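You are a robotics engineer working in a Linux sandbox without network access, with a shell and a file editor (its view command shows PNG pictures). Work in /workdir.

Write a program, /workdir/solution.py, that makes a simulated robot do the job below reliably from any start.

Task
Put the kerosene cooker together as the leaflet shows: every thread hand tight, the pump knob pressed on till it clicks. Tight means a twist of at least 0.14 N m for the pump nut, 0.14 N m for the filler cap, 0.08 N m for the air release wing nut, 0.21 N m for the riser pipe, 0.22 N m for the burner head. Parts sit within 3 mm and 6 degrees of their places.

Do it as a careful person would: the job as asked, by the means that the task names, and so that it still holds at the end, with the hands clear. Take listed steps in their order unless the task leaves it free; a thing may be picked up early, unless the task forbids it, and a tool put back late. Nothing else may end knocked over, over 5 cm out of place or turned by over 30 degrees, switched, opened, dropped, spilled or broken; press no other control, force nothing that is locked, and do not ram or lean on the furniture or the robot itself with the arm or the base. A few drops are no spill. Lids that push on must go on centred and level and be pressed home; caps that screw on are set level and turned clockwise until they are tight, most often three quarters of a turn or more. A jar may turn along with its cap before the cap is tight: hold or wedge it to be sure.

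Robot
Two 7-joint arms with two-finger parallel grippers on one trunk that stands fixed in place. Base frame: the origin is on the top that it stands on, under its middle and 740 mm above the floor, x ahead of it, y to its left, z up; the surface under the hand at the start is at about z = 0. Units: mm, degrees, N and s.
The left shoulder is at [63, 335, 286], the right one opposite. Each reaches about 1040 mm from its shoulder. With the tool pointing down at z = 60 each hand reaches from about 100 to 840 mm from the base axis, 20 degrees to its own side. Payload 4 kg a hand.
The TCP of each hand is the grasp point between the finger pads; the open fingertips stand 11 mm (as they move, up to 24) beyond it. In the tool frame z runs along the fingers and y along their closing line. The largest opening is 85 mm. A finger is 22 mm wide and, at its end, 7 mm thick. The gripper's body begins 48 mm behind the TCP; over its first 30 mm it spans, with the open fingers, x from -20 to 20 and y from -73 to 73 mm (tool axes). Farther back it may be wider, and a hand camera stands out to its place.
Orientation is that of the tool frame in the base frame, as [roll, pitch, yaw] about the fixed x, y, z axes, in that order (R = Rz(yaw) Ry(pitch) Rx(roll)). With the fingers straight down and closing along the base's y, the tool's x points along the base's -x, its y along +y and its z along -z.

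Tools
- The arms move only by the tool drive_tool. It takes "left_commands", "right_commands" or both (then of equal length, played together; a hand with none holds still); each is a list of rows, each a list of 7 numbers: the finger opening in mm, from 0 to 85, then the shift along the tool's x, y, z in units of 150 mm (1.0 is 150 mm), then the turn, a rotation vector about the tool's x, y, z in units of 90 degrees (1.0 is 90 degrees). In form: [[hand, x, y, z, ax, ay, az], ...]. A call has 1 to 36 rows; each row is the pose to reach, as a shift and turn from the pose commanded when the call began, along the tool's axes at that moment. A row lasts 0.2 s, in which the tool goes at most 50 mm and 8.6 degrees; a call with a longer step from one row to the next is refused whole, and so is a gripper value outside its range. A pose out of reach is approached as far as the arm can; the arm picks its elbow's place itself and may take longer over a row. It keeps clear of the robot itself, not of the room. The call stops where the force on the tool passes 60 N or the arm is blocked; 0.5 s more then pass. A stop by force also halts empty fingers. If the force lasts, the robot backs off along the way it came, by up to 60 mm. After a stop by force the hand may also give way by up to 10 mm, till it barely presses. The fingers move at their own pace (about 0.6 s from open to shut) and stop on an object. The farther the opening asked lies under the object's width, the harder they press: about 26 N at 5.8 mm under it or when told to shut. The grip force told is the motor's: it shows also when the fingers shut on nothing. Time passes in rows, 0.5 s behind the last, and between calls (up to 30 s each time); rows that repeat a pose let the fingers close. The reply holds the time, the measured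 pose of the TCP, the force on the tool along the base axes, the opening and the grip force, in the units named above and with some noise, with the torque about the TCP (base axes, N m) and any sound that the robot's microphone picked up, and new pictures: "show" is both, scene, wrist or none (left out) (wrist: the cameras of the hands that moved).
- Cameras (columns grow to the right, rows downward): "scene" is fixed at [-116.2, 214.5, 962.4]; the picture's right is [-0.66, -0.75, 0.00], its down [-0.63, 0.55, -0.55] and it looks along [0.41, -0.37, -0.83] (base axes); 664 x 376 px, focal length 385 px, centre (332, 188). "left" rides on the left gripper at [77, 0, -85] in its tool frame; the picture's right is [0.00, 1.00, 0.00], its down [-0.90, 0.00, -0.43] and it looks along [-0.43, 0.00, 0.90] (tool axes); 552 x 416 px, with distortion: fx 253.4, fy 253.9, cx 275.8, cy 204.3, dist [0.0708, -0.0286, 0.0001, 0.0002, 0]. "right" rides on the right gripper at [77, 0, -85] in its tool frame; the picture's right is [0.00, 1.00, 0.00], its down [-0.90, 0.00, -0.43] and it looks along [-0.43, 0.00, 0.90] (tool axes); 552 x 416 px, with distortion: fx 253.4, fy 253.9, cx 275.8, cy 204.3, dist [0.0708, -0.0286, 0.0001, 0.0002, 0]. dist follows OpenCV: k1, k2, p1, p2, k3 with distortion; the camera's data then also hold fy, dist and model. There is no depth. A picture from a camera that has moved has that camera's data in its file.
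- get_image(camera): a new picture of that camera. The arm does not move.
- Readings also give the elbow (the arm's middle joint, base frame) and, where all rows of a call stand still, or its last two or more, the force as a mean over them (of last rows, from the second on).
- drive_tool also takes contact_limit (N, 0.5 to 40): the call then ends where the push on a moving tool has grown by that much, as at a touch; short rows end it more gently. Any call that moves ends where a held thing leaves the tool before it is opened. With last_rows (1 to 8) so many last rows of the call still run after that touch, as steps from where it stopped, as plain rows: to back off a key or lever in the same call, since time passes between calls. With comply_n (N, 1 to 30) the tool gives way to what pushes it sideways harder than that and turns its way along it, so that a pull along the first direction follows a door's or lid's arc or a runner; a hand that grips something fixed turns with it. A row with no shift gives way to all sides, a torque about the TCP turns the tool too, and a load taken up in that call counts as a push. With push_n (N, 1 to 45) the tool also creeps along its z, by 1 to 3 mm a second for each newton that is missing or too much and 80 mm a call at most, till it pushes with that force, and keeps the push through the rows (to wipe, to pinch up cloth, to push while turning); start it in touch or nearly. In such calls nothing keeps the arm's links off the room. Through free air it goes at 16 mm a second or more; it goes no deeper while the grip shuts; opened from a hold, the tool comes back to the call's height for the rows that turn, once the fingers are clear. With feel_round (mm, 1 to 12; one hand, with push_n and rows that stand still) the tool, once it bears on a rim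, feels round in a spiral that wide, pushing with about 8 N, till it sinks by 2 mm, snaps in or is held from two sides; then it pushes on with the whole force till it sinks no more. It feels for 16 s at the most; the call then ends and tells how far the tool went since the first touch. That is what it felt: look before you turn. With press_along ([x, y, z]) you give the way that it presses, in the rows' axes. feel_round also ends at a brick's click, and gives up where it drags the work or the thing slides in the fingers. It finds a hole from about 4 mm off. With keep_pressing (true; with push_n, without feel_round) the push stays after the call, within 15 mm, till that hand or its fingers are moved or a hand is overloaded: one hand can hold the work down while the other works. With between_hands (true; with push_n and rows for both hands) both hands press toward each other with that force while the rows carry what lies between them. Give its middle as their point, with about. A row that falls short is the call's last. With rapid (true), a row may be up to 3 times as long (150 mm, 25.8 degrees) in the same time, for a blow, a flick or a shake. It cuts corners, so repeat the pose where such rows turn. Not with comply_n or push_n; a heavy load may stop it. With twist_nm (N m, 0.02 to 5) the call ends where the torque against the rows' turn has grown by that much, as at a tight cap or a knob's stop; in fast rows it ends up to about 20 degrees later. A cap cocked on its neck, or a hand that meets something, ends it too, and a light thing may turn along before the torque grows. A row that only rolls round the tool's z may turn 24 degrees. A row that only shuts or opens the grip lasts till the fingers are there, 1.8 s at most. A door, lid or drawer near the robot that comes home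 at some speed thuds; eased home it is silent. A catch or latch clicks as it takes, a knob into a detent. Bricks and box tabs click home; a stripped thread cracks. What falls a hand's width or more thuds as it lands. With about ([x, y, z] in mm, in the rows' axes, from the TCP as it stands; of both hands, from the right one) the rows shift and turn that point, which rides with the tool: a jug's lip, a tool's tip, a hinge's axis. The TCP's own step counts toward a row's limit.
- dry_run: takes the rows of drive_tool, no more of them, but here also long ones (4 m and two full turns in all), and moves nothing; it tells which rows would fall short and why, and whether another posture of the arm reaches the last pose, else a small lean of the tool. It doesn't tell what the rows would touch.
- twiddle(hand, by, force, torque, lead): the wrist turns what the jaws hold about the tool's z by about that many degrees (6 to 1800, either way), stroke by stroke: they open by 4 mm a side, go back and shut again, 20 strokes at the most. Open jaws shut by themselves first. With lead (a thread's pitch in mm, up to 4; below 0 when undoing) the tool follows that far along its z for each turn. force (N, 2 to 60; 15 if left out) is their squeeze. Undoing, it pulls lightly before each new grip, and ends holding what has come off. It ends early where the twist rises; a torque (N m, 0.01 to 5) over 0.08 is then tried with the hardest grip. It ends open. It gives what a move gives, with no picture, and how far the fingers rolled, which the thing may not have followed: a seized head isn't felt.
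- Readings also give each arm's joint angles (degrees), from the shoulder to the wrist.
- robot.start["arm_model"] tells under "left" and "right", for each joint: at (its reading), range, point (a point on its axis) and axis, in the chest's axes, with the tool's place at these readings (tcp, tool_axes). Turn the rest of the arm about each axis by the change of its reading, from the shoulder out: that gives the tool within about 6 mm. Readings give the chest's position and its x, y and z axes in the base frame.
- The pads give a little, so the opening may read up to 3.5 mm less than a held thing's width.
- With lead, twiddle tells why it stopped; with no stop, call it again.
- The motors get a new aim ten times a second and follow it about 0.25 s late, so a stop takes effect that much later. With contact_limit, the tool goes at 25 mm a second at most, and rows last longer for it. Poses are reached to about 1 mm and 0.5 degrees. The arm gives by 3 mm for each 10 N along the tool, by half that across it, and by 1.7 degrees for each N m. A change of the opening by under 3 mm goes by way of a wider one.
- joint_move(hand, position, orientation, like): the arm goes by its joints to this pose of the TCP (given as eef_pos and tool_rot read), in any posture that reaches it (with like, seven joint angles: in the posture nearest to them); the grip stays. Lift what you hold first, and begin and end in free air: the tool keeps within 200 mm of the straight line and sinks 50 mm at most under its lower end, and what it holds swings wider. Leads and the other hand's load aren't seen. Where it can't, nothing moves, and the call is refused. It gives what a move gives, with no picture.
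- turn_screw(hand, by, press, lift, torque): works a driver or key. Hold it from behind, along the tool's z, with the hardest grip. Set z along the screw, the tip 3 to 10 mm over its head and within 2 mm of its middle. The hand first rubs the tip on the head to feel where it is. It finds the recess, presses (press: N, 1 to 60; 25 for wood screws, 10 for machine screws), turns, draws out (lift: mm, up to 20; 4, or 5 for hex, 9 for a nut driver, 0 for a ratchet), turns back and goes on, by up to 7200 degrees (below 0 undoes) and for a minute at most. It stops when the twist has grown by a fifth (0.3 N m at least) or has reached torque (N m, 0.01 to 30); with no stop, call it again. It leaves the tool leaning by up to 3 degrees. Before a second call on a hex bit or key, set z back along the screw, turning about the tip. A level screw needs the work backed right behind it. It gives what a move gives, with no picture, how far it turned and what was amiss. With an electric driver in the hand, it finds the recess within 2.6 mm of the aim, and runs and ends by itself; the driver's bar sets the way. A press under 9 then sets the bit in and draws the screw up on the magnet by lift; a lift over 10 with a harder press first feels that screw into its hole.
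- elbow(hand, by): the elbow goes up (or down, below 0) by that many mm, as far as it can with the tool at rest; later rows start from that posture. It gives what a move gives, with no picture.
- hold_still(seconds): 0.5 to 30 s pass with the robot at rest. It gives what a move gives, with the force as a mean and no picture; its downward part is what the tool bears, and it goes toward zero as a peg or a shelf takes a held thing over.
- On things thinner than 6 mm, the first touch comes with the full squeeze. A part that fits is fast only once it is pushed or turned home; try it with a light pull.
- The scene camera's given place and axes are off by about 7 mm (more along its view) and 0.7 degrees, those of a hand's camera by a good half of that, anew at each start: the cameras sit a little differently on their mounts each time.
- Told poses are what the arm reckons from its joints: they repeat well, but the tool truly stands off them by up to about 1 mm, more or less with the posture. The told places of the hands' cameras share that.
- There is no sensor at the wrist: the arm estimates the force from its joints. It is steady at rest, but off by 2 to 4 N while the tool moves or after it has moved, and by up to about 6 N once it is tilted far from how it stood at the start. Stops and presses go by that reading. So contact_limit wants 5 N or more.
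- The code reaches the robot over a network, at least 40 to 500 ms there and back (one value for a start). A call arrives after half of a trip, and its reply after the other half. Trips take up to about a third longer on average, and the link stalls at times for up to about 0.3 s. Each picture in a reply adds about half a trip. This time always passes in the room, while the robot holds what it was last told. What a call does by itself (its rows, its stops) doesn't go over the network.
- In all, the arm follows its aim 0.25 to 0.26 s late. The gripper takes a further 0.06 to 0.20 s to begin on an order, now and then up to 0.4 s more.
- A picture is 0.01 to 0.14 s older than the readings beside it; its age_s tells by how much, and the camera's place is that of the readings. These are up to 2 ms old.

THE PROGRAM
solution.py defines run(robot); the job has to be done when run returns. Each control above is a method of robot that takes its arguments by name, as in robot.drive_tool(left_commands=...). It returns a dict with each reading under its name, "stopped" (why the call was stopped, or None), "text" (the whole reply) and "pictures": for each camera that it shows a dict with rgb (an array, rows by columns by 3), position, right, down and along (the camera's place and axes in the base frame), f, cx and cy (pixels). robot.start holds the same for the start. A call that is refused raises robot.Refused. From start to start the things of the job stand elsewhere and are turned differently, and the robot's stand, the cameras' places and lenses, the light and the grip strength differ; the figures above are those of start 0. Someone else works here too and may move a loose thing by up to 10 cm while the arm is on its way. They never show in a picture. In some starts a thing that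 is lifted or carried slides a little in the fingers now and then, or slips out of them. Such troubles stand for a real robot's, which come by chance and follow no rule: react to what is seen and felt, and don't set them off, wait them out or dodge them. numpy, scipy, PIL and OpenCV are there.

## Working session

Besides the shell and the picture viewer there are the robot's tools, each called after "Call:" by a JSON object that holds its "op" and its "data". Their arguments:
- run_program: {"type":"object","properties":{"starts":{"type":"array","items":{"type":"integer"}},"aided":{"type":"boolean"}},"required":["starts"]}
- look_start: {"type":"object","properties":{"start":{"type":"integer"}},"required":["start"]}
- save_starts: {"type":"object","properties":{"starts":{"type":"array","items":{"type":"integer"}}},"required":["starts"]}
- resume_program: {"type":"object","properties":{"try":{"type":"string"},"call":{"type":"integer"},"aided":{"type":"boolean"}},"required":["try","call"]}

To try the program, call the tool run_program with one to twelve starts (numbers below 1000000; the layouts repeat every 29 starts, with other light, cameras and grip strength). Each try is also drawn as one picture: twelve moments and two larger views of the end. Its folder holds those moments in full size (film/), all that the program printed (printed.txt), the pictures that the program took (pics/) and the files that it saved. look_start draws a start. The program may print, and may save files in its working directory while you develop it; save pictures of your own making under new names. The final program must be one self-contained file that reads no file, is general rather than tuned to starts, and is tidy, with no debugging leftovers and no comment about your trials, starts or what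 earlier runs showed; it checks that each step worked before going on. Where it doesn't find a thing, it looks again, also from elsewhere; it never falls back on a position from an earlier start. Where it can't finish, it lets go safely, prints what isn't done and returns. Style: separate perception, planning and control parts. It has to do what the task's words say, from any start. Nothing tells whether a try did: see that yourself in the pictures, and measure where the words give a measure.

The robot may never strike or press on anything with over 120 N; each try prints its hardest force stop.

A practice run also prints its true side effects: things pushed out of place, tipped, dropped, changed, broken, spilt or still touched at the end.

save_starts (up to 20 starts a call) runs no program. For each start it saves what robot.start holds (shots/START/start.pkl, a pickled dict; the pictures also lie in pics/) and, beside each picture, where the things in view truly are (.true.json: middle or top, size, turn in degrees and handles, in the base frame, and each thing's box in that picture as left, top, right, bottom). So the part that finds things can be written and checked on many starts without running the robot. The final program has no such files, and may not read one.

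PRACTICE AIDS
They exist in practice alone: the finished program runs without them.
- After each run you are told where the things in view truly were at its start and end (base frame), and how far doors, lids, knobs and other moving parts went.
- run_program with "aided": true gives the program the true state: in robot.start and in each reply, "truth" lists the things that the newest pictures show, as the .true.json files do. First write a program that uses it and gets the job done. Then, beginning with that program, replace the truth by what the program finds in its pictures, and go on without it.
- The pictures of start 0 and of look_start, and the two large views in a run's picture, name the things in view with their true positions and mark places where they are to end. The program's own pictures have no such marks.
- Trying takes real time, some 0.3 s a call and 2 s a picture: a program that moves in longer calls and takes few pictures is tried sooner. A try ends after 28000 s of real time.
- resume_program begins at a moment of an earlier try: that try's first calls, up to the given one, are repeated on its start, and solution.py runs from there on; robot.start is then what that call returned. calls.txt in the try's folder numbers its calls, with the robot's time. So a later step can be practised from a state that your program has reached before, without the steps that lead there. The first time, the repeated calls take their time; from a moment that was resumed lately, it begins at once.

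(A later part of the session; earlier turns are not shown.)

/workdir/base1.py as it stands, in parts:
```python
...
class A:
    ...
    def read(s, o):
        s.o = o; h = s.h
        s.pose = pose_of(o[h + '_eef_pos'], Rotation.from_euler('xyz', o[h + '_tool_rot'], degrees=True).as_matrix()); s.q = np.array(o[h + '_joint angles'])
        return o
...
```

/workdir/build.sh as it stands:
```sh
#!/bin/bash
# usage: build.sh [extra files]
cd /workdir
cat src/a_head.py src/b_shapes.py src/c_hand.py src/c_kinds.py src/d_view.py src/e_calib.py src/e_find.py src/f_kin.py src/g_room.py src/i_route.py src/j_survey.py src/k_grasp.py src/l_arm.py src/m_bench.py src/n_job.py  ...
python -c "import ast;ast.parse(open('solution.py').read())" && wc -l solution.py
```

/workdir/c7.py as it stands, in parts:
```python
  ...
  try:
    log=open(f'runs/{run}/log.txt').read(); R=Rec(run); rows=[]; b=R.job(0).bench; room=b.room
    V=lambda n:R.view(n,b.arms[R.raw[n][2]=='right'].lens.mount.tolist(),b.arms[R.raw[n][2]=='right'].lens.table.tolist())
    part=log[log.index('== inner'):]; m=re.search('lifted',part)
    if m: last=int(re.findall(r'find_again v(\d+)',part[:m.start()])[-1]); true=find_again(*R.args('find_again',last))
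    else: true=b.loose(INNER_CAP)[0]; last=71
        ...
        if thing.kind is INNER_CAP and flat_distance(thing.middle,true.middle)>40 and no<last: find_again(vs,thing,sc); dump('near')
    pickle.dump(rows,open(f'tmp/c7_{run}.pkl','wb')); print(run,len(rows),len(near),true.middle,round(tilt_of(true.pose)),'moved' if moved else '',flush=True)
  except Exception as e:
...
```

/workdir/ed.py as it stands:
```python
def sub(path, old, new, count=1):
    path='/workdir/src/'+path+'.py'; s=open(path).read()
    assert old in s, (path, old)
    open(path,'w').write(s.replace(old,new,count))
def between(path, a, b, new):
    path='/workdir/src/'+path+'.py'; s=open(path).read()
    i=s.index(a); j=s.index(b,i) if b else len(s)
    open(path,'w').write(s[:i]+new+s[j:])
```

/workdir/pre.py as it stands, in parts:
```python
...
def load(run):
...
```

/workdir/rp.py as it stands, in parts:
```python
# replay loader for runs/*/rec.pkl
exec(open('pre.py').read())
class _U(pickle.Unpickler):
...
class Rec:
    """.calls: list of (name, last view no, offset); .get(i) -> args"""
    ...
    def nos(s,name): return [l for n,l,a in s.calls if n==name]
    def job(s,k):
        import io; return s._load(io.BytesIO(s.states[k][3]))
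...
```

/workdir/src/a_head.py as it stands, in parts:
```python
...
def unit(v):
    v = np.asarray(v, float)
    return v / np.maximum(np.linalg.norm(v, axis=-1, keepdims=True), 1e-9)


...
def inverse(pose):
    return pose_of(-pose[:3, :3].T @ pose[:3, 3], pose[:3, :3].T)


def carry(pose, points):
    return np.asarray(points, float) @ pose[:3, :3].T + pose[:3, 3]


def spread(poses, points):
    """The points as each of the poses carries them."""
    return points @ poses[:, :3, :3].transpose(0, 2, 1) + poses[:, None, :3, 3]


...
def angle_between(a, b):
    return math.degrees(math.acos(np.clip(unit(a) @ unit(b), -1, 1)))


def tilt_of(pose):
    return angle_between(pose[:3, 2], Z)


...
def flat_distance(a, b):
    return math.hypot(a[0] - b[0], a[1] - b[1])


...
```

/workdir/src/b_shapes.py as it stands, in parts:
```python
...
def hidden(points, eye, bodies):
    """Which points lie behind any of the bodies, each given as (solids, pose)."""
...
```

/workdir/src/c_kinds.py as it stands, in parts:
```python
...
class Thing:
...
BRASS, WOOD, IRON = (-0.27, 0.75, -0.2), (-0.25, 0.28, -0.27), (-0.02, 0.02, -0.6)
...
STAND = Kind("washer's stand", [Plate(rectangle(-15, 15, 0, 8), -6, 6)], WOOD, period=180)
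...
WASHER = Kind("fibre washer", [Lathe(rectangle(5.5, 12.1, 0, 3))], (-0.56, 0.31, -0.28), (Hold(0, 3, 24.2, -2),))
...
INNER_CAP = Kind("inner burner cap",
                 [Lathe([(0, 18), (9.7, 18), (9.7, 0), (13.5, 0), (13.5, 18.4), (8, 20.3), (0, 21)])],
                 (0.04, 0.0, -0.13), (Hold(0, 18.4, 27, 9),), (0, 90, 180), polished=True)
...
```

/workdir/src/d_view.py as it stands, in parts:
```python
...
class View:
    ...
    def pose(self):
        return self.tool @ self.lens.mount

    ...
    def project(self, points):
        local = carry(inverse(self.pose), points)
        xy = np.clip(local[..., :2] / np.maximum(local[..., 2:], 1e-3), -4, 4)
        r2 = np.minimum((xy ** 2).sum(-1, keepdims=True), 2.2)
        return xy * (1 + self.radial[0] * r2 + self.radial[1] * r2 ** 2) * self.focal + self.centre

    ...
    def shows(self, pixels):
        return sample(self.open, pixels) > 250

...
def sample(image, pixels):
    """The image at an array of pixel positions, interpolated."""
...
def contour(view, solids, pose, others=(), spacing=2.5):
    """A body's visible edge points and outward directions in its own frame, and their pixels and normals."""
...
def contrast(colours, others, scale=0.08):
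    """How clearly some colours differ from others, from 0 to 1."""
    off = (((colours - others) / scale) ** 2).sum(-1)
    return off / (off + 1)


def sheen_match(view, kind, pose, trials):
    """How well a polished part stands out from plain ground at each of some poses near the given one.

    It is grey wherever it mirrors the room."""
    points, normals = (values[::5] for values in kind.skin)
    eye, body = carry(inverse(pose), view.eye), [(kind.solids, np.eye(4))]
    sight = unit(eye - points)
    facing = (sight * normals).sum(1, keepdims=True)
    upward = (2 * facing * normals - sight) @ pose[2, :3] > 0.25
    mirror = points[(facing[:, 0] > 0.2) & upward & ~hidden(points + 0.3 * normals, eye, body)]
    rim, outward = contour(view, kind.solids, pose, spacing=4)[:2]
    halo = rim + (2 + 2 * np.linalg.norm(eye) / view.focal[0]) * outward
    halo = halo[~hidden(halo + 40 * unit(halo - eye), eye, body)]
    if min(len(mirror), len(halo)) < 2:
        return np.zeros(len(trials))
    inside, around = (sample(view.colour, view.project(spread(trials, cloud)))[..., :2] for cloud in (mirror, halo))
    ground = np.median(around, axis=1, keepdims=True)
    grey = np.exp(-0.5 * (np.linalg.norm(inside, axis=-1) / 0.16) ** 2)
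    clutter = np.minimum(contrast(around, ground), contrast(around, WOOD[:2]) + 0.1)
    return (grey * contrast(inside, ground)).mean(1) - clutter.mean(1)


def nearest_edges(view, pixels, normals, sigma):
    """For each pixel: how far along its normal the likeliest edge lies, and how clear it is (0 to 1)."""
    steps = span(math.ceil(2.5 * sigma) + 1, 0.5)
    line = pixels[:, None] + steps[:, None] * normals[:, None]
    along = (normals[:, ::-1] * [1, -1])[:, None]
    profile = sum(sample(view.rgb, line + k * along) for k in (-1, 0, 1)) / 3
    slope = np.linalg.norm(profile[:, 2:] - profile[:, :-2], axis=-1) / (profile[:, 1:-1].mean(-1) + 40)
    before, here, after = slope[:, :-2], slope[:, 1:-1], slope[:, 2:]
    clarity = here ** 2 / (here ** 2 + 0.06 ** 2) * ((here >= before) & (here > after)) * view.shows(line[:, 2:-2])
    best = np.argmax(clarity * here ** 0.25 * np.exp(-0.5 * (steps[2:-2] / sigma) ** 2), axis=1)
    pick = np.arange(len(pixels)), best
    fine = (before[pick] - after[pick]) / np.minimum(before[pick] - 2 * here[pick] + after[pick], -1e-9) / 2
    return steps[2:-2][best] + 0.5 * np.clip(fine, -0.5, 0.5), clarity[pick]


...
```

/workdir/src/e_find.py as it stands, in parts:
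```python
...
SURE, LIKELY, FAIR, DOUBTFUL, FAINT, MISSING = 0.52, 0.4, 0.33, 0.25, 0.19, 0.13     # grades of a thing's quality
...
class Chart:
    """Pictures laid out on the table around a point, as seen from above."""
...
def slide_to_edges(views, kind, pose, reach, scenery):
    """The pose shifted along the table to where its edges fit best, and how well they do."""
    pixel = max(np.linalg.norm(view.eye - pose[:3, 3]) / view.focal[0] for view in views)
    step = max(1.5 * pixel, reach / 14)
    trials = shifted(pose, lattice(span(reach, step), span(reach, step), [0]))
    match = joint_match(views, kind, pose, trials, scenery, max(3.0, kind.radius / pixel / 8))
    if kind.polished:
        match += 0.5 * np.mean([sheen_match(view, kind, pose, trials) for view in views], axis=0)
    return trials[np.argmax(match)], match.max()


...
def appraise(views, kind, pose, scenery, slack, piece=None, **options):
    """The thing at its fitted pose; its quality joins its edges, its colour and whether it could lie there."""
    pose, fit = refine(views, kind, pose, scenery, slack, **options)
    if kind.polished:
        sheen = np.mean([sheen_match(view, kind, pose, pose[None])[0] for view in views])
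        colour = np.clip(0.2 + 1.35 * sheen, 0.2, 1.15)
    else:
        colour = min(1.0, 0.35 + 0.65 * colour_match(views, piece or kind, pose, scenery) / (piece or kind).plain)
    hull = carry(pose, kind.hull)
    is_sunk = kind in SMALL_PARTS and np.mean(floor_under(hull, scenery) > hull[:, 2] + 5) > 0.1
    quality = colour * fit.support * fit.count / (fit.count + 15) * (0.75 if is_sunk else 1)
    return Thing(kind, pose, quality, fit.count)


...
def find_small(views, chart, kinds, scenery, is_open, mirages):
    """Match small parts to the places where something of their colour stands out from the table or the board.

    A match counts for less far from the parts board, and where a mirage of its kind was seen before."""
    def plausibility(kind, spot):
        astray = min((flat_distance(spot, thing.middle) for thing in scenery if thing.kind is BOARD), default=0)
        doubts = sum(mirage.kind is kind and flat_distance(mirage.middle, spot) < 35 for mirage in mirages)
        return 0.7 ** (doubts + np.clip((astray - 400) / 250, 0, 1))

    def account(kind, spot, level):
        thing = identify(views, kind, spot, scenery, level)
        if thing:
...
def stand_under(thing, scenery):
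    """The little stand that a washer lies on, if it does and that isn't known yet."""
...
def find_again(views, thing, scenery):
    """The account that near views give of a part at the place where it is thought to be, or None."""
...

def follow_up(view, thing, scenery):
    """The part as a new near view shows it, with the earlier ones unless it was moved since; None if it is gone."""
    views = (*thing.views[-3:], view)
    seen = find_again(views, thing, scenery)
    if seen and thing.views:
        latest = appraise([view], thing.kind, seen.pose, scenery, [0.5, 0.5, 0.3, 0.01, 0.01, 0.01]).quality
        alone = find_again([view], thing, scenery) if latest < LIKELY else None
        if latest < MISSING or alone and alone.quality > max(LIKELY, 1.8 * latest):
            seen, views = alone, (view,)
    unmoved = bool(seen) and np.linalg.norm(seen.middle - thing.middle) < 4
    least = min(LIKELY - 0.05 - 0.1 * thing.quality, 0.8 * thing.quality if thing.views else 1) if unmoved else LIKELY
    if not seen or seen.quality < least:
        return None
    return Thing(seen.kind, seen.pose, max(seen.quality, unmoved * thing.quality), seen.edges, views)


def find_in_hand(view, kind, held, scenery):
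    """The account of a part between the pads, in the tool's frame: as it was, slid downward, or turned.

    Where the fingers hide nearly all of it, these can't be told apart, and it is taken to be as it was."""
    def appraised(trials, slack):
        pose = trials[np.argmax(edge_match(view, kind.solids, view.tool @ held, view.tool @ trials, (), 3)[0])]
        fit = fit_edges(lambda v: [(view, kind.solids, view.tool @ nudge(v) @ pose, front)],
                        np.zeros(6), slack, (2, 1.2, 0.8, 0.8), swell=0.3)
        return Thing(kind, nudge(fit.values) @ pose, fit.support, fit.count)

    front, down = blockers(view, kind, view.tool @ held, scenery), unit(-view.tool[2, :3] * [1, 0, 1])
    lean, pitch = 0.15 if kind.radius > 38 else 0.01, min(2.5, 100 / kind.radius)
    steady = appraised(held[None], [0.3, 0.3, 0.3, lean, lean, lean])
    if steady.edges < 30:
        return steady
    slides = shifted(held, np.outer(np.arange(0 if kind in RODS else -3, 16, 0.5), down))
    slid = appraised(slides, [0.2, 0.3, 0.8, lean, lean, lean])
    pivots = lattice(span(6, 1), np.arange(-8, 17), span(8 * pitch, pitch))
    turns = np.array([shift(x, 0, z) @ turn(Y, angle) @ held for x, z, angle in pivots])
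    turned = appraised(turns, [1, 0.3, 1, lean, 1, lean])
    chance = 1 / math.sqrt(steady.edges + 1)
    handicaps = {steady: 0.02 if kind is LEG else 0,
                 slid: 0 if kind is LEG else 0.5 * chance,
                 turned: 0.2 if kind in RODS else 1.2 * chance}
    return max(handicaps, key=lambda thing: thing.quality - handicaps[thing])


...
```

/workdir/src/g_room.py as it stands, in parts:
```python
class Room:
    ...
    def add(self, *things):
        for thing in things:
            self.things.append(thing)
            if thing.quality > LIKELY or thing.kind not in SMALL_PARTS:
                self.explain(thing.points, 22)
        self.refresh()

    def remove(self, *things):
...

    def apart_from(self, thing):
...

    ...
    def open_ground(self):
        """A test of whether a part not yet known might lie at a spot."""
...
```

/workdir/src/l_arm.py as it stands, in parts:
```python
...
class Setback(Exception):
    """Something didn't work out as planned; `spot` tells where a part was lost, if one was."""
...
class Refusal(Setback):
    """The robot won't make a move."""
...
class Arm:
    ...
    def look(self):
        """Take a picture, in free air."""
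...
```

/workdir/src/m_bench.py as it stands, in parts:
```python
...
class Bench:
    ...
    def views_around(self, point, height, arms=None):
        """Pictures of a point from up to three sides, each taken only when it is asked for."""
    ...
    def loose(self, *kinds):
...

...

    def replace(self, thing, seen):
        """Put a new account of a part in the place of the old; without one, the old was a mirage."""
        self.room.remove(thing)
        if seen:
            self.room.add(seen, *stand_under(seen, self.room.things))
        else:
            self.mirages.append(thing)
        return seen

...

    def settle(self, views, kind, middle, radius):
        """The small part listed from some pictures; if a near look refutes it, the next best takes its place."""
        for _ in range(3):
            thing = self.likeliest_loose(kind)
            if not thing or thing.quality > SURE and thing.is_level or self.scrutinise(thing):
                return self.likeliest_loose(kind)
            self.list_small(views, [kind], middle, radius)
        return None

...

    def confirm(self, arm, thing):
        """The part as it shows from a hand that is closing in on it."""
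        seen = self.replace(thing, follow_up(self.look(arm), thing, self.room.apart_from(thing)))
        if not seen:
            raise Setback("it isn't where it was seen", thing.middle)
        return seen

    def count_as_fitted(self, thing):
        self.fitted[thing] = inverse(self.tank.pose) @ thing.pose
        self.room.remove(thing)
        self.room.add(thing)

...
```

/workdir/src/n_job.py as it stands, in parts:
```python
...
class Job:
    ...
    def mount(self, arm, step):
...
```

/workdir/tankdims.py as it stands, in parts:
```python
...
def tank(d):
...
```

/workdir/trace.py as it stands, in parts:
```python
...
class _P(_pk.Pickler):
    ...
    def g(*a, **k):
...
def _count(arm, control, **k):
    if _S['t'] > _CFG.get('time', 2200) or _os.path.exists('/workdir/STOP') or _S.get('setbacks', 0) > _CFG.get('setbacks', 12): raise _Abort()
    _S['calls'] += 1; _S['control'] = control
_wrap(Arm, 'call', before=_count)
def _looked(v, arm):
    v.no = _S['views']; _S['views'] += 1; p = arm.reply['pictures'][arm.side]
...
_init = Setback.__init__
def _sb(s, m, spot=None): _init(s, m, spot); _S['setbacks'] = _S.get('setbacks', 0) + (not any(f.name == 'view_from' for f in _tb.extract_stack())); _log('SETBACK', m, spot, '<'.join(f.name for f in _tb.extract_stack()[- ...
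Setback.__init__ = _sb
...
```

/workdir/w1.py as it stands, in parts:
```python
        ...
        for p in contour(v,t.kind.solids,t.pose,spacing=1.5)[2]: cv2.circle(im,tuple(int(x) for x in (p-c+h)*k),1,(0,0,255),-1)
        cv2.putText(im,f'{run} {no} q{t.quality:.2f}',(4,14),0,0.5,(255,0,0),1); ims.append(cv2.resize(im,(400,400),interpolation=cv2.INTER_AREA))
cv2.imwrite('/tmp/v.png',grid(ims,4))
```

```bash
cd /workdir; cp -r src old/src_pre026; python - <<'EOF'
from ed import *
between('d_view','def sheen_match(','def nearest_edges(','''def sheen_match(views, kind, pose, trials):
    """How much a patch looks like a polished part, at each of some poses near the given one.

    That is grey wherever it mirrors the room, and stands on plain ground that doesn't look like itself."""
    points, normals = (values[::5] for values in kind.skin)
    body, matches = [(kind.solids, np.eye(4))], []
    for view in views:
        eye = carry(inverse(pose), view.eye)
        sight = unit(eye - points)
        facing = (sight * normals).sum(1, keepdims=True)
        upward = (2 * facing * normals - sight) @ pose[2, :3] > 0.25
        mirror = points[(facing[:, 0] > 0.2) & upward & ~hidden(points + 0.3 * normals, eye, body)]
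        rim, outward = contour(view, kind.solids, pose, spacing=3)[:2]
        halo = rim + (2 + 2 * np.linalg.norm(eye) / view.focal[0]) * outward
        halo = halo[~hidden(halo + 40 * unit(halo - eye), eye, body)]
        clouds = [cloud[view.shows(view.project(carry(pose, cloud)))] for cloud in (mirror, halo)]
        if min(map(len, clouds)) > 2:
            inside, around = (sample(view.colour, view.project(spread(trials, cloud))) for cloud in clouds)
            own, ground = (np.median(colours, axis=1, keepdims=True) for colours in (inside, around))
            grey = np.exp(-0.5 * (np.linalg.norm(inside[..., :2], axis=-1) / 0.16) ** 2)
            alike = 1 - contrast(around, own, (0.06, 0.06, 0.2))
            clutter = np.minimum(contrast(around[..., :2], ground[..., :2]), contrast(around[..., :2], WOOD[:2]) + 0.1)
            off = np.abs(own[:, 0, 2] - kind.colour[2])
            matches.append(grey.mean(1) - 1.6 * alike.mean(1) - 0.5 * clutter.mean(1) - 0.3 * off)
    return np.maximum(0, np.mean(matches or [np.zeros(len(trials))], axis=0))


''')
sub('e_find','match += 0.5 * np.mean([sheen_match(view, kind, pose, trials) for view in views], axis=0)','match += 0.5 * sheen_match(views, kind, pose, trials)')
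sub('e_find','''        sheen = np.mean([sheen_match(view, kind, pose, pose[None])[0] for view in views])
        colour = np.clip(0.2 + 1.35 * sheen, 0.2, 1.15)
''','''        colour = np.clip(2.7 * sheen_match(views, kind, pose, pose[None])[0] - 0.5, 0.2, 1.15)
''')
EOF
cat > c13.py <<'EOF'
import sys,glob,os,re
SRC=sys.argv[1]
exec(open('rp.py').read().replace("open('pre.py').read()","open('pre.py').read().replace('src/',SRC+'/')"))
for run in sys.argv[2:]:
  try:
    rows=pickle.load(open(f'tmp/c7_{run}.pkl','rb')); r=min(rows,key=lambda r:r['d']+r['dt']/5); true=Thing(INNER_CAP,r['pose'])
    log=open(f'runs/{run}/log.txt').read(); R=Rec(run); b=R.job(0).bench; room=b.room
    V=lambda n:R.view(n,b.arms[R.raw[n][2]=='right'].lens.mount.tolist(),b.arms[R.raw[n][2]=='right'].lens.table.tolist())
    first=min(R.nos('find_again')); views=[V(n) for n in range(first)]
    room.remove(*b.loose(INNER_CAP)); og=room.open_ground(); away=lambda s:og(s) and flat_distance(s,true.middle)>40
    ch=Chart(views,b.tank.middle,700); T=lambda t:'None' if not t else f'q{t.quality:.2f}'+(f' BAD(d{np.linalg.norm(t.middle-true.middle):.0f} t{tilt_of(t.pose):.0f})' if np.linalg.norm(t.middle-true.middle)>4 or angle_between(t.pose[:3,2],true.pose[:3,2])>15 else '')
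    f=find_small(views,ch,[INNER_CAP],room.things,og,[]); g=find_small(views,ch,[INNER_CAP],room.things,away,[])
    near=sorted({r['nos'][0] for r in rows if r['tag']=='near' and len(r['nos'])==1 and r['d']<8})
    start=f[0] if f and np.linalg.norm(f[0].middle-true.middle)<15 else true
    out=[T(find_again([V(n)],start,room.things)) for n in near]
    print(run,'t%.0f'%tilt_of(true.pose),'|',T(f and f[0]),'| ghost','%.2f'%g[0].quality if g else '-','|',*out,flush=True)
  except Exception as e:
    import traceback; print(run,'ERR',traceback.format_exc()[-300:],flush=True)
EOF
pkill -f c7.py; RUNS=$(ls tmp/c7_* | sed 's/tmp.c7_//;s/.pkl//'); (python c13.py src $RUNS > c13new.log 2>&1 &); python c13.py old/src_pre026 $RUNS > c13old.log 2>&1; sleep 15; paste -d'\n' c13old.log c13new.log
```

```text
Still running in the background as job /tmp/bash_jobs.1000/4f559cfdae24 (pid 25093).
```

```bash
cd /workdir; python - <<'EOF'
from ed import *
between('e_find','def follow_up(','def find_in_hand(','''def follow_up(view, thing, scenery):
    """The account of a part from a new near view, and from the earlier ones unless it was moved since; or None."""
    views = (*thing.views[-3:], view)
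    seen = find_again(views, thing, scenery)
    if seen and thing.views:
        latest = appraise([view], thing.kind, seen.pose, scenery, [0.5, 0.5, 0.3, 0.01, 0.01, 0.01]).quality
        alone = find_again([view], thing, scenery) if latest < LIKELY else None
        if latest < MISSING or alone and alone.quality > max(LIKELY, 1.8 * latest):
            seen, views = alone, (view,)
    return seen and Thing(seen.kind, seen.pose, seen.quality, seen.edges, views)


''')
sub('e_find','''    A match counts for less far from the parts board, and where a mirage of its kind was seen before."""''','''    A match counts for less far from the parts board, on the washer's stand, and where it was a mirage before."""''')
sub('e_find','''        doubts = sum(mirage.kind is kind and flat_distance(mirage.middle, spot) < 35 for mirage in mirages)
''','''        doubts = sum(mirage.kind is kind and flat_distance(mirage.middle, spot) < 35 for mirage in mirages)
        doubts += kind is not WASHER and any(thing.kind is STAND and flat_distance(thing.middle, spot) < 15
                                             for thing in scenery)
''')
between('m_bench','    def replace(self','    def settle(','''    def replace(self, thing, seen, least=0.0):
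        """Put a new account of a part in the place of the old, and tell it; without a good one, that was a mirage."""
        self.room.remove(thing)
        if seen and seen.quality > least:
            self.room.add(seen, *stand_under(seen, self.room.things))
            return seen
        self.mirages.append(thing)
        if seen and seen.quality > max(DOUBTFUL, least - 0.08):
            self.doubts.append(seen)
        return None

    def scrutinise(self, thing, least=FAIR):
        """Look at a doubtful part from near by; tell it if it proves real, or may be where no camera gets near."""
        views, seen = (), thing
        for view in self.views_around(thing.middle, max(130, thing.points[:, 2].max() + 50)):
            views += (view,)
            seen = find_again(views, thing, self.room.apart_from(thing))
            if seen.quality > SURE and seen.is_level or len(views) > 1 and not 0.2 < seen.quality < SURE:
                break
        seen = Thing(seen.kind, seen.pose, seen.quality, seen.edges, views)
        return self.replace(thing, seen, least if views else least - 0.08)

''')
between('m_bench','    def confirm(','    def count_as_fitted','''    def confirm(self, arm, thing):
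        """The part as it shows from a hand that is closing in on it; at a new place it has to show more clearly."""
        seen = follow_up(self.look(arm), thing, self.room.apart_from(thing))
        unmoved = bool(seen) and np.linalg.norm(seen.middle - thing.middle) < 4
        least = min(LIKELY - 0.05 - 0.1 * thing.quality, 0.8 * thing.quality if thing.views else 1)
        if not self.replace(thing, seen, least if unmoved else LIKELY):
            raise Setback("it isn't where it was seen", thing.middle)
        seen.quality = max(seen.quality, unmoved * thing.quality)
        return seen

''')
EOF
grep -n "replace(" src/*.py; paste -d'\n' c13old.log c13new.log
```

```text
src/m_bench.py:183:    def replace(self, thing, seen, least=0.0):
src/m_bench.py:203:        return self.replace(thing, seen, least if views else least - 0.08)
src/m_bench.py:256:        if not self.replace(thing, seen, least if unmoved else LIKELY):
src/n_job.py:67:        self.bench.replace(thing, None)
src/n_job.py:100:            self.bench.replace(thing, None)
019_start3 t90 | q0.43 BAD(d2 t92) | ghost 0.28 | q0.47 q0.57 BAD(d3 t92) q0.23 BAD(d4 t94) q0.32 q0.38 BAD(d6 t92) q0.29 BAD(d5 t94) q0.43 q0.47
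019_start3 t90 | q0.36 BAD(d4 t29) | ghost 0.27 | q0.64 q0.67 q0.38 BAD(d4 t91) q0.36 BAD(d6 t0) q0.54 q0.55 BAD(d2 t92) q0.49 BAD(d4 t28) q0.52
019_start7 t91 | q0.65 | ghost - | q0.61 q0.61 q0.57 q0.62 q0.63
019_start7 t91 | q0.72 | ghost 0.25 | q0.70 q0.72 q0.74 q0.62 q0.76
020_start16 t27 | q0.33 | ghost 0.26 | q0.29 q0.50 q0.46 q0.41 q0.45
020_start16 t27 | q0.52 | ghost 0.31 | q0.50 q0.60 q0.55 q0.54 q0.57
020_start17 t88 | q0.49 | ghost - | q0.59 q0.37 BAD(d6 t91) q0.48 q0.39 q0.63 q0.65 q0.32 BAD(d4 t88) q0.30 BAD(d4 t92)
020_start17 t88 | q0.67 | ghost - | q0.70 q0.36 BAD(d7 t89) q0.68 q0.58 q0.63 q0.67 q0.40 BAD(d4 t88) q0.36
020_start7 t85 | q0.65 | ghost - | q0.64 q0.60 q0.44 q0.59 q0.49 q0.60 q0.64
020_start7 t85 | q0.73 | ghost 0.27 | q0.69 q0.71 q0.63 q0.72 q0.49 q0.60 q0.76
022_start36 t87 | q0.54 | ghost - | q0.44 q0.56 q0.50 q0.51 q0.41 BAD(d5 t84) q0.38
022_start36 t87 | q0.61 | ghost - | q0.44 q0.67 q0.57 q0.60 q0.55 q0.53
024_start56 t90 | None | ghost - | q0.33 q0.34 q0.37 BAD(d3 t88) q0.32 BAD(d4 t90) q0.32 q0.32 q0.31 q0.24
024_start56 t90 | q0.45 | ghost - | q0.55 q0.48 q0.51 BAD(d3 t88) q0.47 BAD(d4 t90) q0.42 q0.43 q0.41 q0.37
024_start63 t0 | q0.56 | ghost - | q0.47 q0.47 q0.43 q0.66 q0.39 q0.44 q0.50 q0.44
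024_start63 t0 | q0.58 | ghost - | q0.63 q0.47 q0.46 q0.66 q0.43 q0.55 q0.42 q0.47
024_start64 t0 | q0.68 | ghost - | q0.43 q0.50 q0.53 q0.47 q0.40
024_start64 t0 | q0.68 | ghost - | q0.43 q0.62 q0.65 q0.60 q0.64
024_start68 t0 | q0.39 BAD(d1 t180) | ghost - | q0.38 BAD(d0 t180) q0.47 q0.49 q0.40 q0.53 q0.54 q0.54 q0.57
024_start68 t0 | q0.39 BAD(d1 t180) | ghost - | q0.49 q0.47 q0.56 q0.40 q0.53 q0.54 q0.54 q0.57
024_start72 t0 | q0.58 | ghost - | q0.46 q0.30 BAD(d2 t180) q0.42 q0.33 BAD(d1 t180) q0.42 q0.54 q0.55 q0.62
024_start72 t0 | q0.66 | ghost - | q0.48 q0.41 q0.43 q0.32 q0.42 q0.54 q0.55 q0.63
024_start81 t0 | q0.36 | ghost - | q0.45 q0.62 q0.59 q0.48 q0.56 q0.65
024_start81 t0 | q0.52 | ghost - | q0.58 q0.62 q0.60 q0.62 q0.59 q0.66
024_start84 t0 | q0.64 | ghost 0.26 | q0.65 q0.62 q0.62 q0.61 q0.59 q0.56 q0.53 q0.56
024_start84 t0 | q0.64 | ghost 0.28 | q0.65 q0.62 q0.63 q0.61 q0.59 q0.57 q0.54 q0.58
024_start86 t0 | q0.50 | ghost - | q0.60 q0.56 q0.55 q0.64 q0.58 q0.61 q0.55 q0.62
024_start86 t0 | q0.59 | ghost - | q0.62 q0.56 q0.63 q0.66 q0.64 q0.67 q0.63 q0.71
025_start100 t0 | q0.52 | ghost - | q0.49 q0.44 q0.49 q0.44 q0.45 q0.53
025_start100 t0 | q0.52 | ghost - | q0.70 q0.59 q0.49 q0.44 q0.63 q0.75
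025_start101 t0 | q0.53 | ghost - | q0.33 q0.37 q0.45 q0.44 q0.44 q0.46 q0.38 q0.40
025_start101 t0 | q0.59 | ghost - | q0.35 q0.38 q0.55 q0.46 q0.44 q0.46 q0.43 q0.43
025_start102 t0 | q0.64 | ghost - | q0.62 q0.65 q0.51 q0.52 q0.55 q0.45
025_start102 t0 | q0.75 | ghost - | q0.64 q0.66 q0.55 q0.51 q0.61 q0.51
025_start103 t26 | q0.37 | ghost - | q0.32 q0.40 q0.28
025_start103 t26 | q0.52 | ghost - | q0.45 q0.53 q0.46
025_start104 t97 | q0.37 BAD(d3 t87) | ghost - | q0.61 q0.28 BAD(d3 t86) q0.29 BAD(d3 t85) q0.49 BAD(d4 t88) q0.64 BAD(d4 t88) q0.45 BAD(d2 t89) q0.50 q0.54 BAD(d3 t87)

025_start105 t0 | q0.70 | ghost - | q0.64 q0.63

025_start106 t0 | q0.65 | ghost - | q0.64 q0.69 q0.52 q0.52
```

```bash
cd /workdir; grep -n "== filler" runs/025_start110/log.txt; grep -n "== burner head" runs/025_start105/log.txt; grep -n "== cooker leg" runs/025_start108/log.txt; python - <<'EOF'
import re
s=open('trace.py').read()
s=s.replace("_S['setbacks'] = _S.get('setbacks', 0) + (not any(","_S['calls'] -= isinstance(s, Refusal); _S['setbacks'] = _S.get('setbacks', 0) + (not any(")
open('trace.py','w').write(s)
EOF
echo '{"all":{"time":4200,"setbacks":20},"110":{"resume":"025_start110","steps":[3]}}' > devcfg.json; ./build.sh trace.py; rm -f STOP; tail -n 8 c13new.log
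```

```text
130: 513.8 #181 == filler cap cpu 67 mem 311 02:20:15
285:1151.2 #424 == burner head cpu 117 mem 441 02:38:19
297:1098.0 #417 == cooker leg cpu 132 mem 460 02:38:52
337:1202.5 #457 == cooker leg cpu 144 mem 460 02:41:09
354:1242.9 #475 == cooker leg cpu 149 mem 460 02:42:19
2832 solution.py
024_start81 t0 | q0.52 | ghost - | q0.58 q0.62 q0.60 q0.62 q0.59 q0.66
024_start84 t0 | q0.64 | ghost 0.28 | q0.65 q0.62 q0.63 q0.61 q0.59 q0.57 q0.54 q0.58
024_start86 t0 | q0.59 | ghost - | q0.62 q0.56 q0.63 q0.66 q0.64 q0.67 q0.63 q0.71
025_start100 t0 | q0.52 | ghost - | q0.70 q0.59 q0.49 q0.44 q0.63 q0.75
025_start101 t0 | q0.59 | ghost - | q0.35 q0.38 q0.55 q0.46 q0.44 q0.46 q0.43 q0.43
025_start102 t0 | q0.75 | ghost - | q0.64 q0.66 q0.55 q0.51 q0.61 q0.51
025_start103 t26 | q0.52 | ghost - | q0.45 q0.53 q0.46
025_start104 t97 | q0.35 BAD(d3 t87) | ghost - | q0.61 q0.55 BAD(d3 t86) q0.34 BAD(d3 t85) q0.58 BAD(d4 t88) q0.67 BAD(d4 t88) q0.60 BAD(d2 t88) q0.54 q0.59
```

Call:
{"op": "resume_program", "data": {"try": "025_start110", "call": 181}}

```text
start 110: the program ran to its end; ended at 652 s after 53 calls; force stops 0; side effects: none; picture: runs/026_start110/film.png
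truly, at the start (base frame, mm): cooker tank middle [404.0, -16.0, 57.0], turned -44.0 degrees; fibre washer middle [196.0, -235.0, 18.0], turned -87.0 degrees; priming dish middle [189.0, -46.0, 7.0], turned -91.0 degrees; inner burner cap middle [436.0, -231.0, 19.0], turned 10.0 degrees; outer burner cap middle [532.0, -424.0, 15.0], turned 41.0 degrees; cooker leg middle [201.0, 311.0, 106.0], turned -95.0 degrees; cooker leg middle [196.0, 259.0, 106.0], turned -95.0 degrees; cooker leg middle [192.0, 207.0, 106.0], turned -95.0 degrees; cooker leg middle [187.0, 155.0, 106.0], turned -95.0 degrees; pan support middle [377.0, 244.0, 11.0], turned 92.0 degrees; pump nut middle [298.0, -427.0, 16.0], turned 77.0 degrees; pump knob middle [452.0, -495.0, 13.0], turned -175.0 degrees; filler cap middle [192.0, -432.0, 17.0], turned 49.0 degrees; air release wing nut middle [183.0, -303.0, 22.0], turned 50.0 degrees; riser pipe middle [290.0, -554.0, 32.0], turned 12.0 degrees; burner head middle [629.0, -360.0, 26.0], turned -43.0 degrees
truly, at the end (base frame, mm): cooker tank middle [404.0, -15.0, 57.0], turned -47.0 degrees; pump plunger middle [441.0, -54.0, 118.0], turned -97.0 degrees; fibre washer middle [404.0, -16.0, 88.0], turned -134.0 degrees; priming dish middle [189.0, -46.0, 7.0], turned -91.0 degrees; inner burner cap middle [436.0, -231.0, 19.0], turned 10.0 degrees; outer burner cap middle [532.0, -424.0, 15.0], turned 41.0 degrees; cooker leg middle [201.0, 311.0, 106.0], turned -95.0 degrees; cooker leg middle [196.0, 259.0, 106.0], turned -95.0 degrees; cooker leg middle [192.0, 207.0, 106.0], turned -95.0 degrees; cooker leg middle [187.0, 155.0, 106.0], turned -95.0 degrees; pan support middle [377.0, 244.0, 11.0], turned 92.0 degrees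; pump nut middle [298.0, -427.0, 16.0], turned 77.0 degrees; pump knob middle [452.0, -495.0, 13.0], turned -175.0 degrees; filler cap middle [367.0, 24.0, 95.0], turned -118.0 degrees; air release wing nut middle [364.0, -54.0, 100.0], turned 25.0 degrees; riser pipe middle [290.0, -554.0, 32.0], turned 12.0 degrees
```

```bash
cd /workdir; cut -c1-190 runs/026_start110/log.txt | head -50; sed -n '186,196p' runs/026_start110/calls.txt; tail -n 9 c13old.log; tail -n 9 c13new.log
```

```text
   0.0 #0 pid 25450 /workdir/runs/026_start110 03:50:42
 513.8 #181 == filler cap cpu 1 mem 119 03:50:42
 513.8 #181   plan ('R', np.float64(8.6), 'lean 25', (array([ 590., -520.,    0.]), 0)) 4.3s
 520.7 #182   went right [ 244.1 -417.5  146. ] 1 tres 0.0 [ -9.  19.   1. 126.  12.  58.  17.]
 522.9 #184   find_again v47 iller cap q0.75 n116 [ 191.8 -431.6   16.4] t0.0 moved [0.2 0.  0. ]  0.1s
 522.9 #184   followed iller cap q0.75 n116 [ 191.8 -431.6   16.4] t0.0 1
 525.4 #186   find_again v48 iller cap q0.80 n274 [ 192.  -431.4   16.4] t0.0 moved [ 0.3  0.2 -0. ]  0.2s
 525.4 #186   followed iller cap q0.80 n274 [ 192.  -431.4   16.4] t0.0 2
 528.6 #187   probe 10 False left 0.6 part  [0.2, -2.4, -2.2]
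 531.2 #189   lifted 34.8 32.1 [ 9.1 -0.  28.2]
 536.4 #190   went right [ 593.2 -518.1   74.4] 1 tres 0.0 [-11.  62.   0.  52.  16.  85.  37.]
 537.3 #191   find_in_hand v49 q0.87 n143 d[-0.5 -0.  -0.2] r[ 0. -0. -0.] at [ 589.6 -520.4   54.2]  0.6s
 541.5 #193   probe 6 True left 6.1 part [ 590.7 -519.6   -0.3] [0.9, -1.4, -2.1]
 544.1 #195   plan ('R', np.float64(2.6), 'lean 0', None) 0.7s
 547.4 #196   went right [ 590.  -520.   146.9] 1 tres 0.0 [-19.  42.   1.  75.  -0.  63.   5.]
 549.4 #198   find_again v50 iller cap q0.77 n114 [ 589.9 -519.6    8.5] t0.0 moved [-0.1  0.4  0. ]  0.1s
 549.4 #198   followed iller cap q0.77 n114 [ 589.9 -519.6    8.5] t0.0 1
 552.1 #200   find_again v51 iller cap q0.82 n276 [ 590.  -519.5    8.5] t0.0 moved [ 0.2  0.2 -0. ]  0.2s
 552.1 #200   followed iller cap q0.82 n276 [ 590.  -519.5    8.5] t0.0 2
 555.0 #201   probe 10 False left 0.8 part  [1.5, 0.1, -0.1]
 557.8 #203   lifted 34.4 32.4 [-0.1 -0.  27.5]
 561.5 #204   went left [479.9 330.1 335. ] 1 tres 0.0 [ 0. 15.  1. 84. -0. 81.  0.]
 573.0 #207   went right [367.5  23.4 147.5] 3 tres 0.0 [ 49.  31.   0.  96.  -0.  53. 115.]
 573.8 #208   find_in_hand v52 q0.71 n148 d[0.1 0.  0.1] r[-0. -0.  0.] at [367.3  23.7 128.7]  0.3s
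 573.8 #208   find_cooker v52 q0.60 n465 d[-0.4  0.2 -0. ] at [404.4 -15.5  -0. ] -46.7  0.1s
 576.6 #210   find_in_hand v53 q0.68 n150 d[-0.  0.  0.] r[-0. -0.  0.] at [367.2  23.4 110.3]  0.4s
 576.6 #210   find_cooker v53 q0.56 n463 d[-0.1 -0.   0. ] at [404.2 -15.5   0. ] -46.7  0.1s
 580.1 #212   probe 6 True left 6.6 part [367.3  24.   90.3] [-0.4, -0.3, 0.0]
 589.4 #214   stroke 230/1080  twist 0.06 [367.5  23.7 116.9] [ 60.7 -75.6]
 599.5 #217   stroke 460/1080  twist -0.03 [367.5  23.6 115.5] [ 66.3 -72.5]
 610.9 #220   stroke 690/1080  twist -0.03 [367.2  23.6 114. ] [ 66. -72.]
 620.6 #223   stroke 920/1080  twist -0.05 [368.3  24.  112.9] [ 72.  -68.8]
 632.0 #226   stroke 1083/1080 RESISTED twist -0.25 [367.   24.7 112.5] [-22.5 -63.2]
 639.7 #229   stroke 1112/1080 RESISTED twist -0.07 [367.6  23.9 112.6] [-72.9  37. ]
 641.9 #231   find_cooker v54 q0.62 n458 d[-0.3  1.1  0.2] at [404.  -14.4   0.2] -46.8  0.1s
 641.9 #231   find_on_cooker v54 iller cap q0.60 n161 [366.9  25.1  95.2] t0.4 d[-0.   0.1  0.6]  0.1s
 641.9 #231 DONE filler cap
 651.8 #234   went right [ 479.9 -329.9  335. ] 1 tres 0.0 [ 1. 15.  2. 84. -0. 81.  1.]
 651.8 #234 END cpu 12 03:53:54
186 525.4 s drive_tool
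187 528.6 s drive_tool
188 529.7 s drive_tool
189 531.2 s drive_tool
190 536.4 s joint_move
191 537.3 s drive_tool
192 539.1 s drive_tool
193 541.5 s drive_tool
194 542.8 s drive_tool
195 544.1 s drive_tool
196 547.4 s joint_move
025_start103 t26 | q0.37 | ghost - | q0.32 q0.40 q0.28
025_start104 t97 | q0.37 BAD(d3 t87) | ghost - | q0.61 q0.28 BAD(d3 t86) q0.29 BAD(d3 t85) q0.49 BAD(d4 t88) q0.64 BAD(d4 t88) q0.45 BAD(d2 t89) q0.50 q0.54 BAD(d3 t87)
025_start105 t0 | q0.70 | ghost - | q0.64 q0.63
025_start106 t0 | q0.65 | ghost - | q0.64 q0.69 q0.52 q0.52
025_start107 t0 | q0.56 | ghost - | q0.52 q0.56
025_start108 t0 | q0.50 | ghost 0.31 | q0.45 q0.45 q0.32 BAD(d6 t88) q0.42 q0.48
025_start109 t0 | q0.37 | ghost - | q0.35 q0.35 q0.34 q0.22 BAD(d2 t180) q0.37 q0.36 q0.36
025_start110 t0 | q0.59 | ghost - | q0.56 q0.65 q0.74
025_start111 t0 | q0.66 | ghost - | q0.46 q0.55 q0.57 q0.56 q0.57 q0.57 q0.50 q0.63
025_start103 t26 | q0.52 | ghost - | q0.45 q0.53 q0.46
025_start104 t97 | q0.35 BAD(d3 t87) | ghost - | q0.61 q0.55 BAD(d3 t86) q0.34 BAD(d3 t85) q0.58 BAD(d4 t88) q0.67 BAD(d4 t88) q0.60 BAD(d2 t88) q0.54 q0.59
025_start105 t0 | q0.74 | ghost - | q0.71 q0.79
025_start106 t0 | q0.65 | ghost - | q0.64 q0.69 q0.57 q0.58
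025_start107 t0 | q0.74 | ghost - | q0.61 q0.62
025_start108 t0 | q0.54 | ghost 0.29 | q0.45 q0.45 q0.32 BAD(d5 t92) q0.42 q0.48
025_start109 t0 | q0.53 | ghost - | q0.52 q0.49 q0.55 q0.42 q0.43 q0.49 q0.48
025_start110 t0 | q0.69 | ghost - | q0.57 q0.65 q0.74
025_start111 t0 | q0.66 | ghost 0.29 | q0.47 q0.55 q0.57 q0.56 q0.57 q0.57 q0.56 q0.68
```

```bash
cd /workdir; python - <<'EOF'
s=open('trace.py').read()
s=s.replace("    _S['calls'] += 1; _S['control'] = control\n","    _S['calls'] += 1; _S['control'] = control\n    if control == 'joint_move' and _CFG.get('refuse'): _S['setbacks'] = -9; raise Refusal('forced')\n")
open('trace.py','w').write(s)
EOF
echo '{"all":{"time":4200,"setbacks":20},"110":{"resume":"025_start110","steps":[3,5],"refuse":1}}' > devcfg.json; ./build.sh trace.py
```

```text
2833 solution.py
```

Call:
{"op": "resume_program", "data": {"try": "025_start110", "call": 181}}

```text
start 110: the program ran to its end; ended at 706 s after 76 calls; force stops 0; side effects: none; picture: runs/027_start110/film.png
truly, at the start (base frame, mm): cooker tank middle [404.0, -16.0, 57.0], turned -44.0 degrees; fibre washer middle [196.0, -235.0, 18.0], turned -87.0 degrees; priming dish middle [189.0, -46.0, 7.0], turned -91.0 degrees; inner burner cap middle [436.0, -231.0, 19.0], turned 10.0 degrees; outer burner cap middle [532.0, -424.0, 15.0], turned 41.0 degrees; cooker leg middle [201.0, 311.0, 106.0], turned -95.0 degrees; cooker leg middle [196.0, 259.0, 106.0], turned -95.0 degrees; cooker leg middle [192.0, 207.0, 106.0], turned -95.0 degrees; cooker leg middle [187.0, 155.0, 106.0], turned -95.0 degrees; pan support middle [377.0, 244.0, 11.0], turned 92.0 degrees; pump nut middle [298.0, -427.0, 16.0], turned 77.0 degrees;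 pump knob middle [452.0, -495.0, 13.0], turned -175.0 degrees; filler cap middle [192.0, -432.0, 17.0], turned 49.0 degrees; air release wing nut middle [183.0, -303.0, 22.0], turned 50.0 degrees; riser pipe middle [290.0, -554.0, 32.0], turned 12.0 degrees; burner head middle [629.0, -360.0, 26.0], turned -43.0 degrees
truly, at the end (base frame, mm): cooker tank middle [404.0, -15.0, 57.0], turned -47.0 degrees; pump plunger middle [441.0, -55.0, 118.0], turned -97.0 degrees; fibre washer middle [403.0, -16.0, 88.0], turned -134.0 degrees; priming dish middle [189.0, -46.0, 7.0], turned -91.0 degrees; inner burner cap middle [436.0, -231.0, 19.0], turned 10.0 degrees; outer burner cap middle [532.0, -424.0, 15.0], turned 41.0 degrees; cooker leg middle [201.0, 311.0, 106.0], turned -95.0 degrees; cooker leg middle [196.0, 259.0, 106.0], turned -95.0 degrees; cooker leg middle [192.0, 207.0, 106.0], turned -95.0 degrees; cooker leg middle [187.0, 155.0, 106.0], turned -95.0 degrees; pan support middle [377.0, 244.0, 11.0], turned 92.0 degrees; pump nut middle [298.0, -427.0, 16.0], turned 77.0 degrees; pump knob middle [441.0, -55.0, 162.0], turned -118.0 degrees; filler cap middle [367.0, 24.0, 95.0], turned -111.0 degrees; air release wing nut middle [363.0, -54.0, 100.0], turned 25.0 degrees; riser pipe middle [290.0, -554.0, 32.0], turned 12.0 degrees
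```

```bash
cd /workdir; grep -v "follow\|find_" runs/027_start110/log.txt | cut -c1-190 | head -70
```

```text
   0.0 #0 pid 25713 /workdir/runs/027_start110 03:55:12
 513.8 #181 == filler cap cpu 1 mem 119 03:55:13
 513.8 #181   plan ('R', np.float64(8.6), 'lean 25', (array([ 590., -520.,    0.]), 0)) 3.9s
 521.6 #182   went right [ 244.1 -417.5  146. ] 1 tres 0.0 [ -9.  19.   1. 126.  12.  58.  17.]
 529.5 #187   probe 10 False left 0.7 part  [0.4, -1.0, -1.3]
 532.3 #189   lifted 34.8 32.2 [ 9.  -0.  27.6]
 541.8 #191   went right [ 593.  -518.3   73.8] 1 tres 0.0 [-11.  62.   0.  53.  16.  85.  37.]
 546.8 #194   probe 6 True left 6.0 part [ 591.  -520.3   -0.3] [1.8, -0.1, -1.2]
 549.2 #196   plan ('R', np.float64(2.6), 'lean 0', None) 0.7s
 553.9 #197   went right [ 590.  -520.   146.9] 1 tres 0.0 [-19.  42.   2.  75.  -2.  63.   7.]
 561.5 #202   probe 10 False left 0.5 part  [0.6, -0.4, -0.7]
 564.1 #204   lifted 34.4 31.5 [-0.2 -0.  26.7]
 569.9 #205   went left [479.9 330.1 335. ] 1 tres 0.0 [13. 15. 18. 85. -5. 81.  5.]
 583.9 #209   went right [367.3  23.5 146.7] 3 tres 0.0 [ 26.  37. -37.  95.  26.  57.  92.]
 591.0 #214   probe 6 True left 7.2 part [367.2  24.3  90.7] [-0.5, 0.3, -1.7]
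 600.4 #216   stroke 230/1080  twist 0.01 [367.2  23.9 116.3] [ 26.3 -98. ]
 610.6 #219   stroke 460/1080  twist 0.01 [367.5  23.8 115.3] [ 69.6 -70.5]
 621.1 #222   stroke 690/1080  twist -0.06 [367.4  24.7 113.5] [ 69.4 -70.4]
 630.8 #225   stroke 920/1080  twist -0.04 [367.5  25.  113. ] [ 70.7 -69.3]
 642.8 #228   stroke 1080/1080 RESISTED twist -0.24 [366.   25.3 112. ] [-27.4 -64.3]
 649.2 #231   stroke 1083/1080 RESISTED twist -0.18 [365.5  25.2 113.2] [-83.6  57.4]
 651.4 #233 DONE filler cap
 651.4 #233 == pump knob cpu 11 mem 203 03:58:31
 651.4 #233   plan ('R', np.float64(0.5), 'lean 0', None) 0.5s
 667.8 #237   went right [ 451.8 -495.2  152.7] 1 tres 0.0 [  9.  32.  47. 105. -28.  56.  35.]
 675.2 #242   probe 10 False left 0.8 part  [0.3, -1.4, -0.5]
 678.5 #244   lifted 26.0 28.2 [-0.5 -0.  32.3]
 687.0 #247   went right [440.9 -53.5 215.4] 1 tres 0.0 [48. 26. 18. 91. -8. 64. 15.]
 694.8 #252 HEARD snap
 694.8 #252   probe 6 True left 6.4 part [441.9 -53.5 148.9] [0.1, -0.8, -0.5]
 696.9 #253   probe 18 True left 16.3 part [444.4 -51.5 148.7] [0.5, 0.0, 1.1]
 700.4 #256 DONE pump knob
 706.3 #257   went right [ 479.9 -329.9  335. ] 1 tres 0.0 [24. 16. 34. 85. -9. 82. 10.]
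 706.3 #257 END cpu 14 03:59:41
```

```bash
cd /workdir; echo '{"all":{"time":3600,"setbacks":20}}' > devcfg.json; ./build.sh trace.py; mkdir -p old/src_028; cp src/* old/src_028; rm -f STOP; cat watch.sh; (nohup ./watch.sh 028 >/dev/null 2>&1 &); awk 'length>120' src/*.py | head; df -h . | tail -n 1
```

```text
2833 solution.py
#!/bin/bash
# stop a batch when several tries crash
for i in $(seq 1 600); do sleep 10; n=$(grep -l Traceback /workdir/runs/$1_start*/log.txt 2>/dev/null | wc -l); if [ "$n" -ge 3 ]; then touch /workdir/STOP; exit; fi; done
/dev/vda        252G   11G   71G  13% /
```

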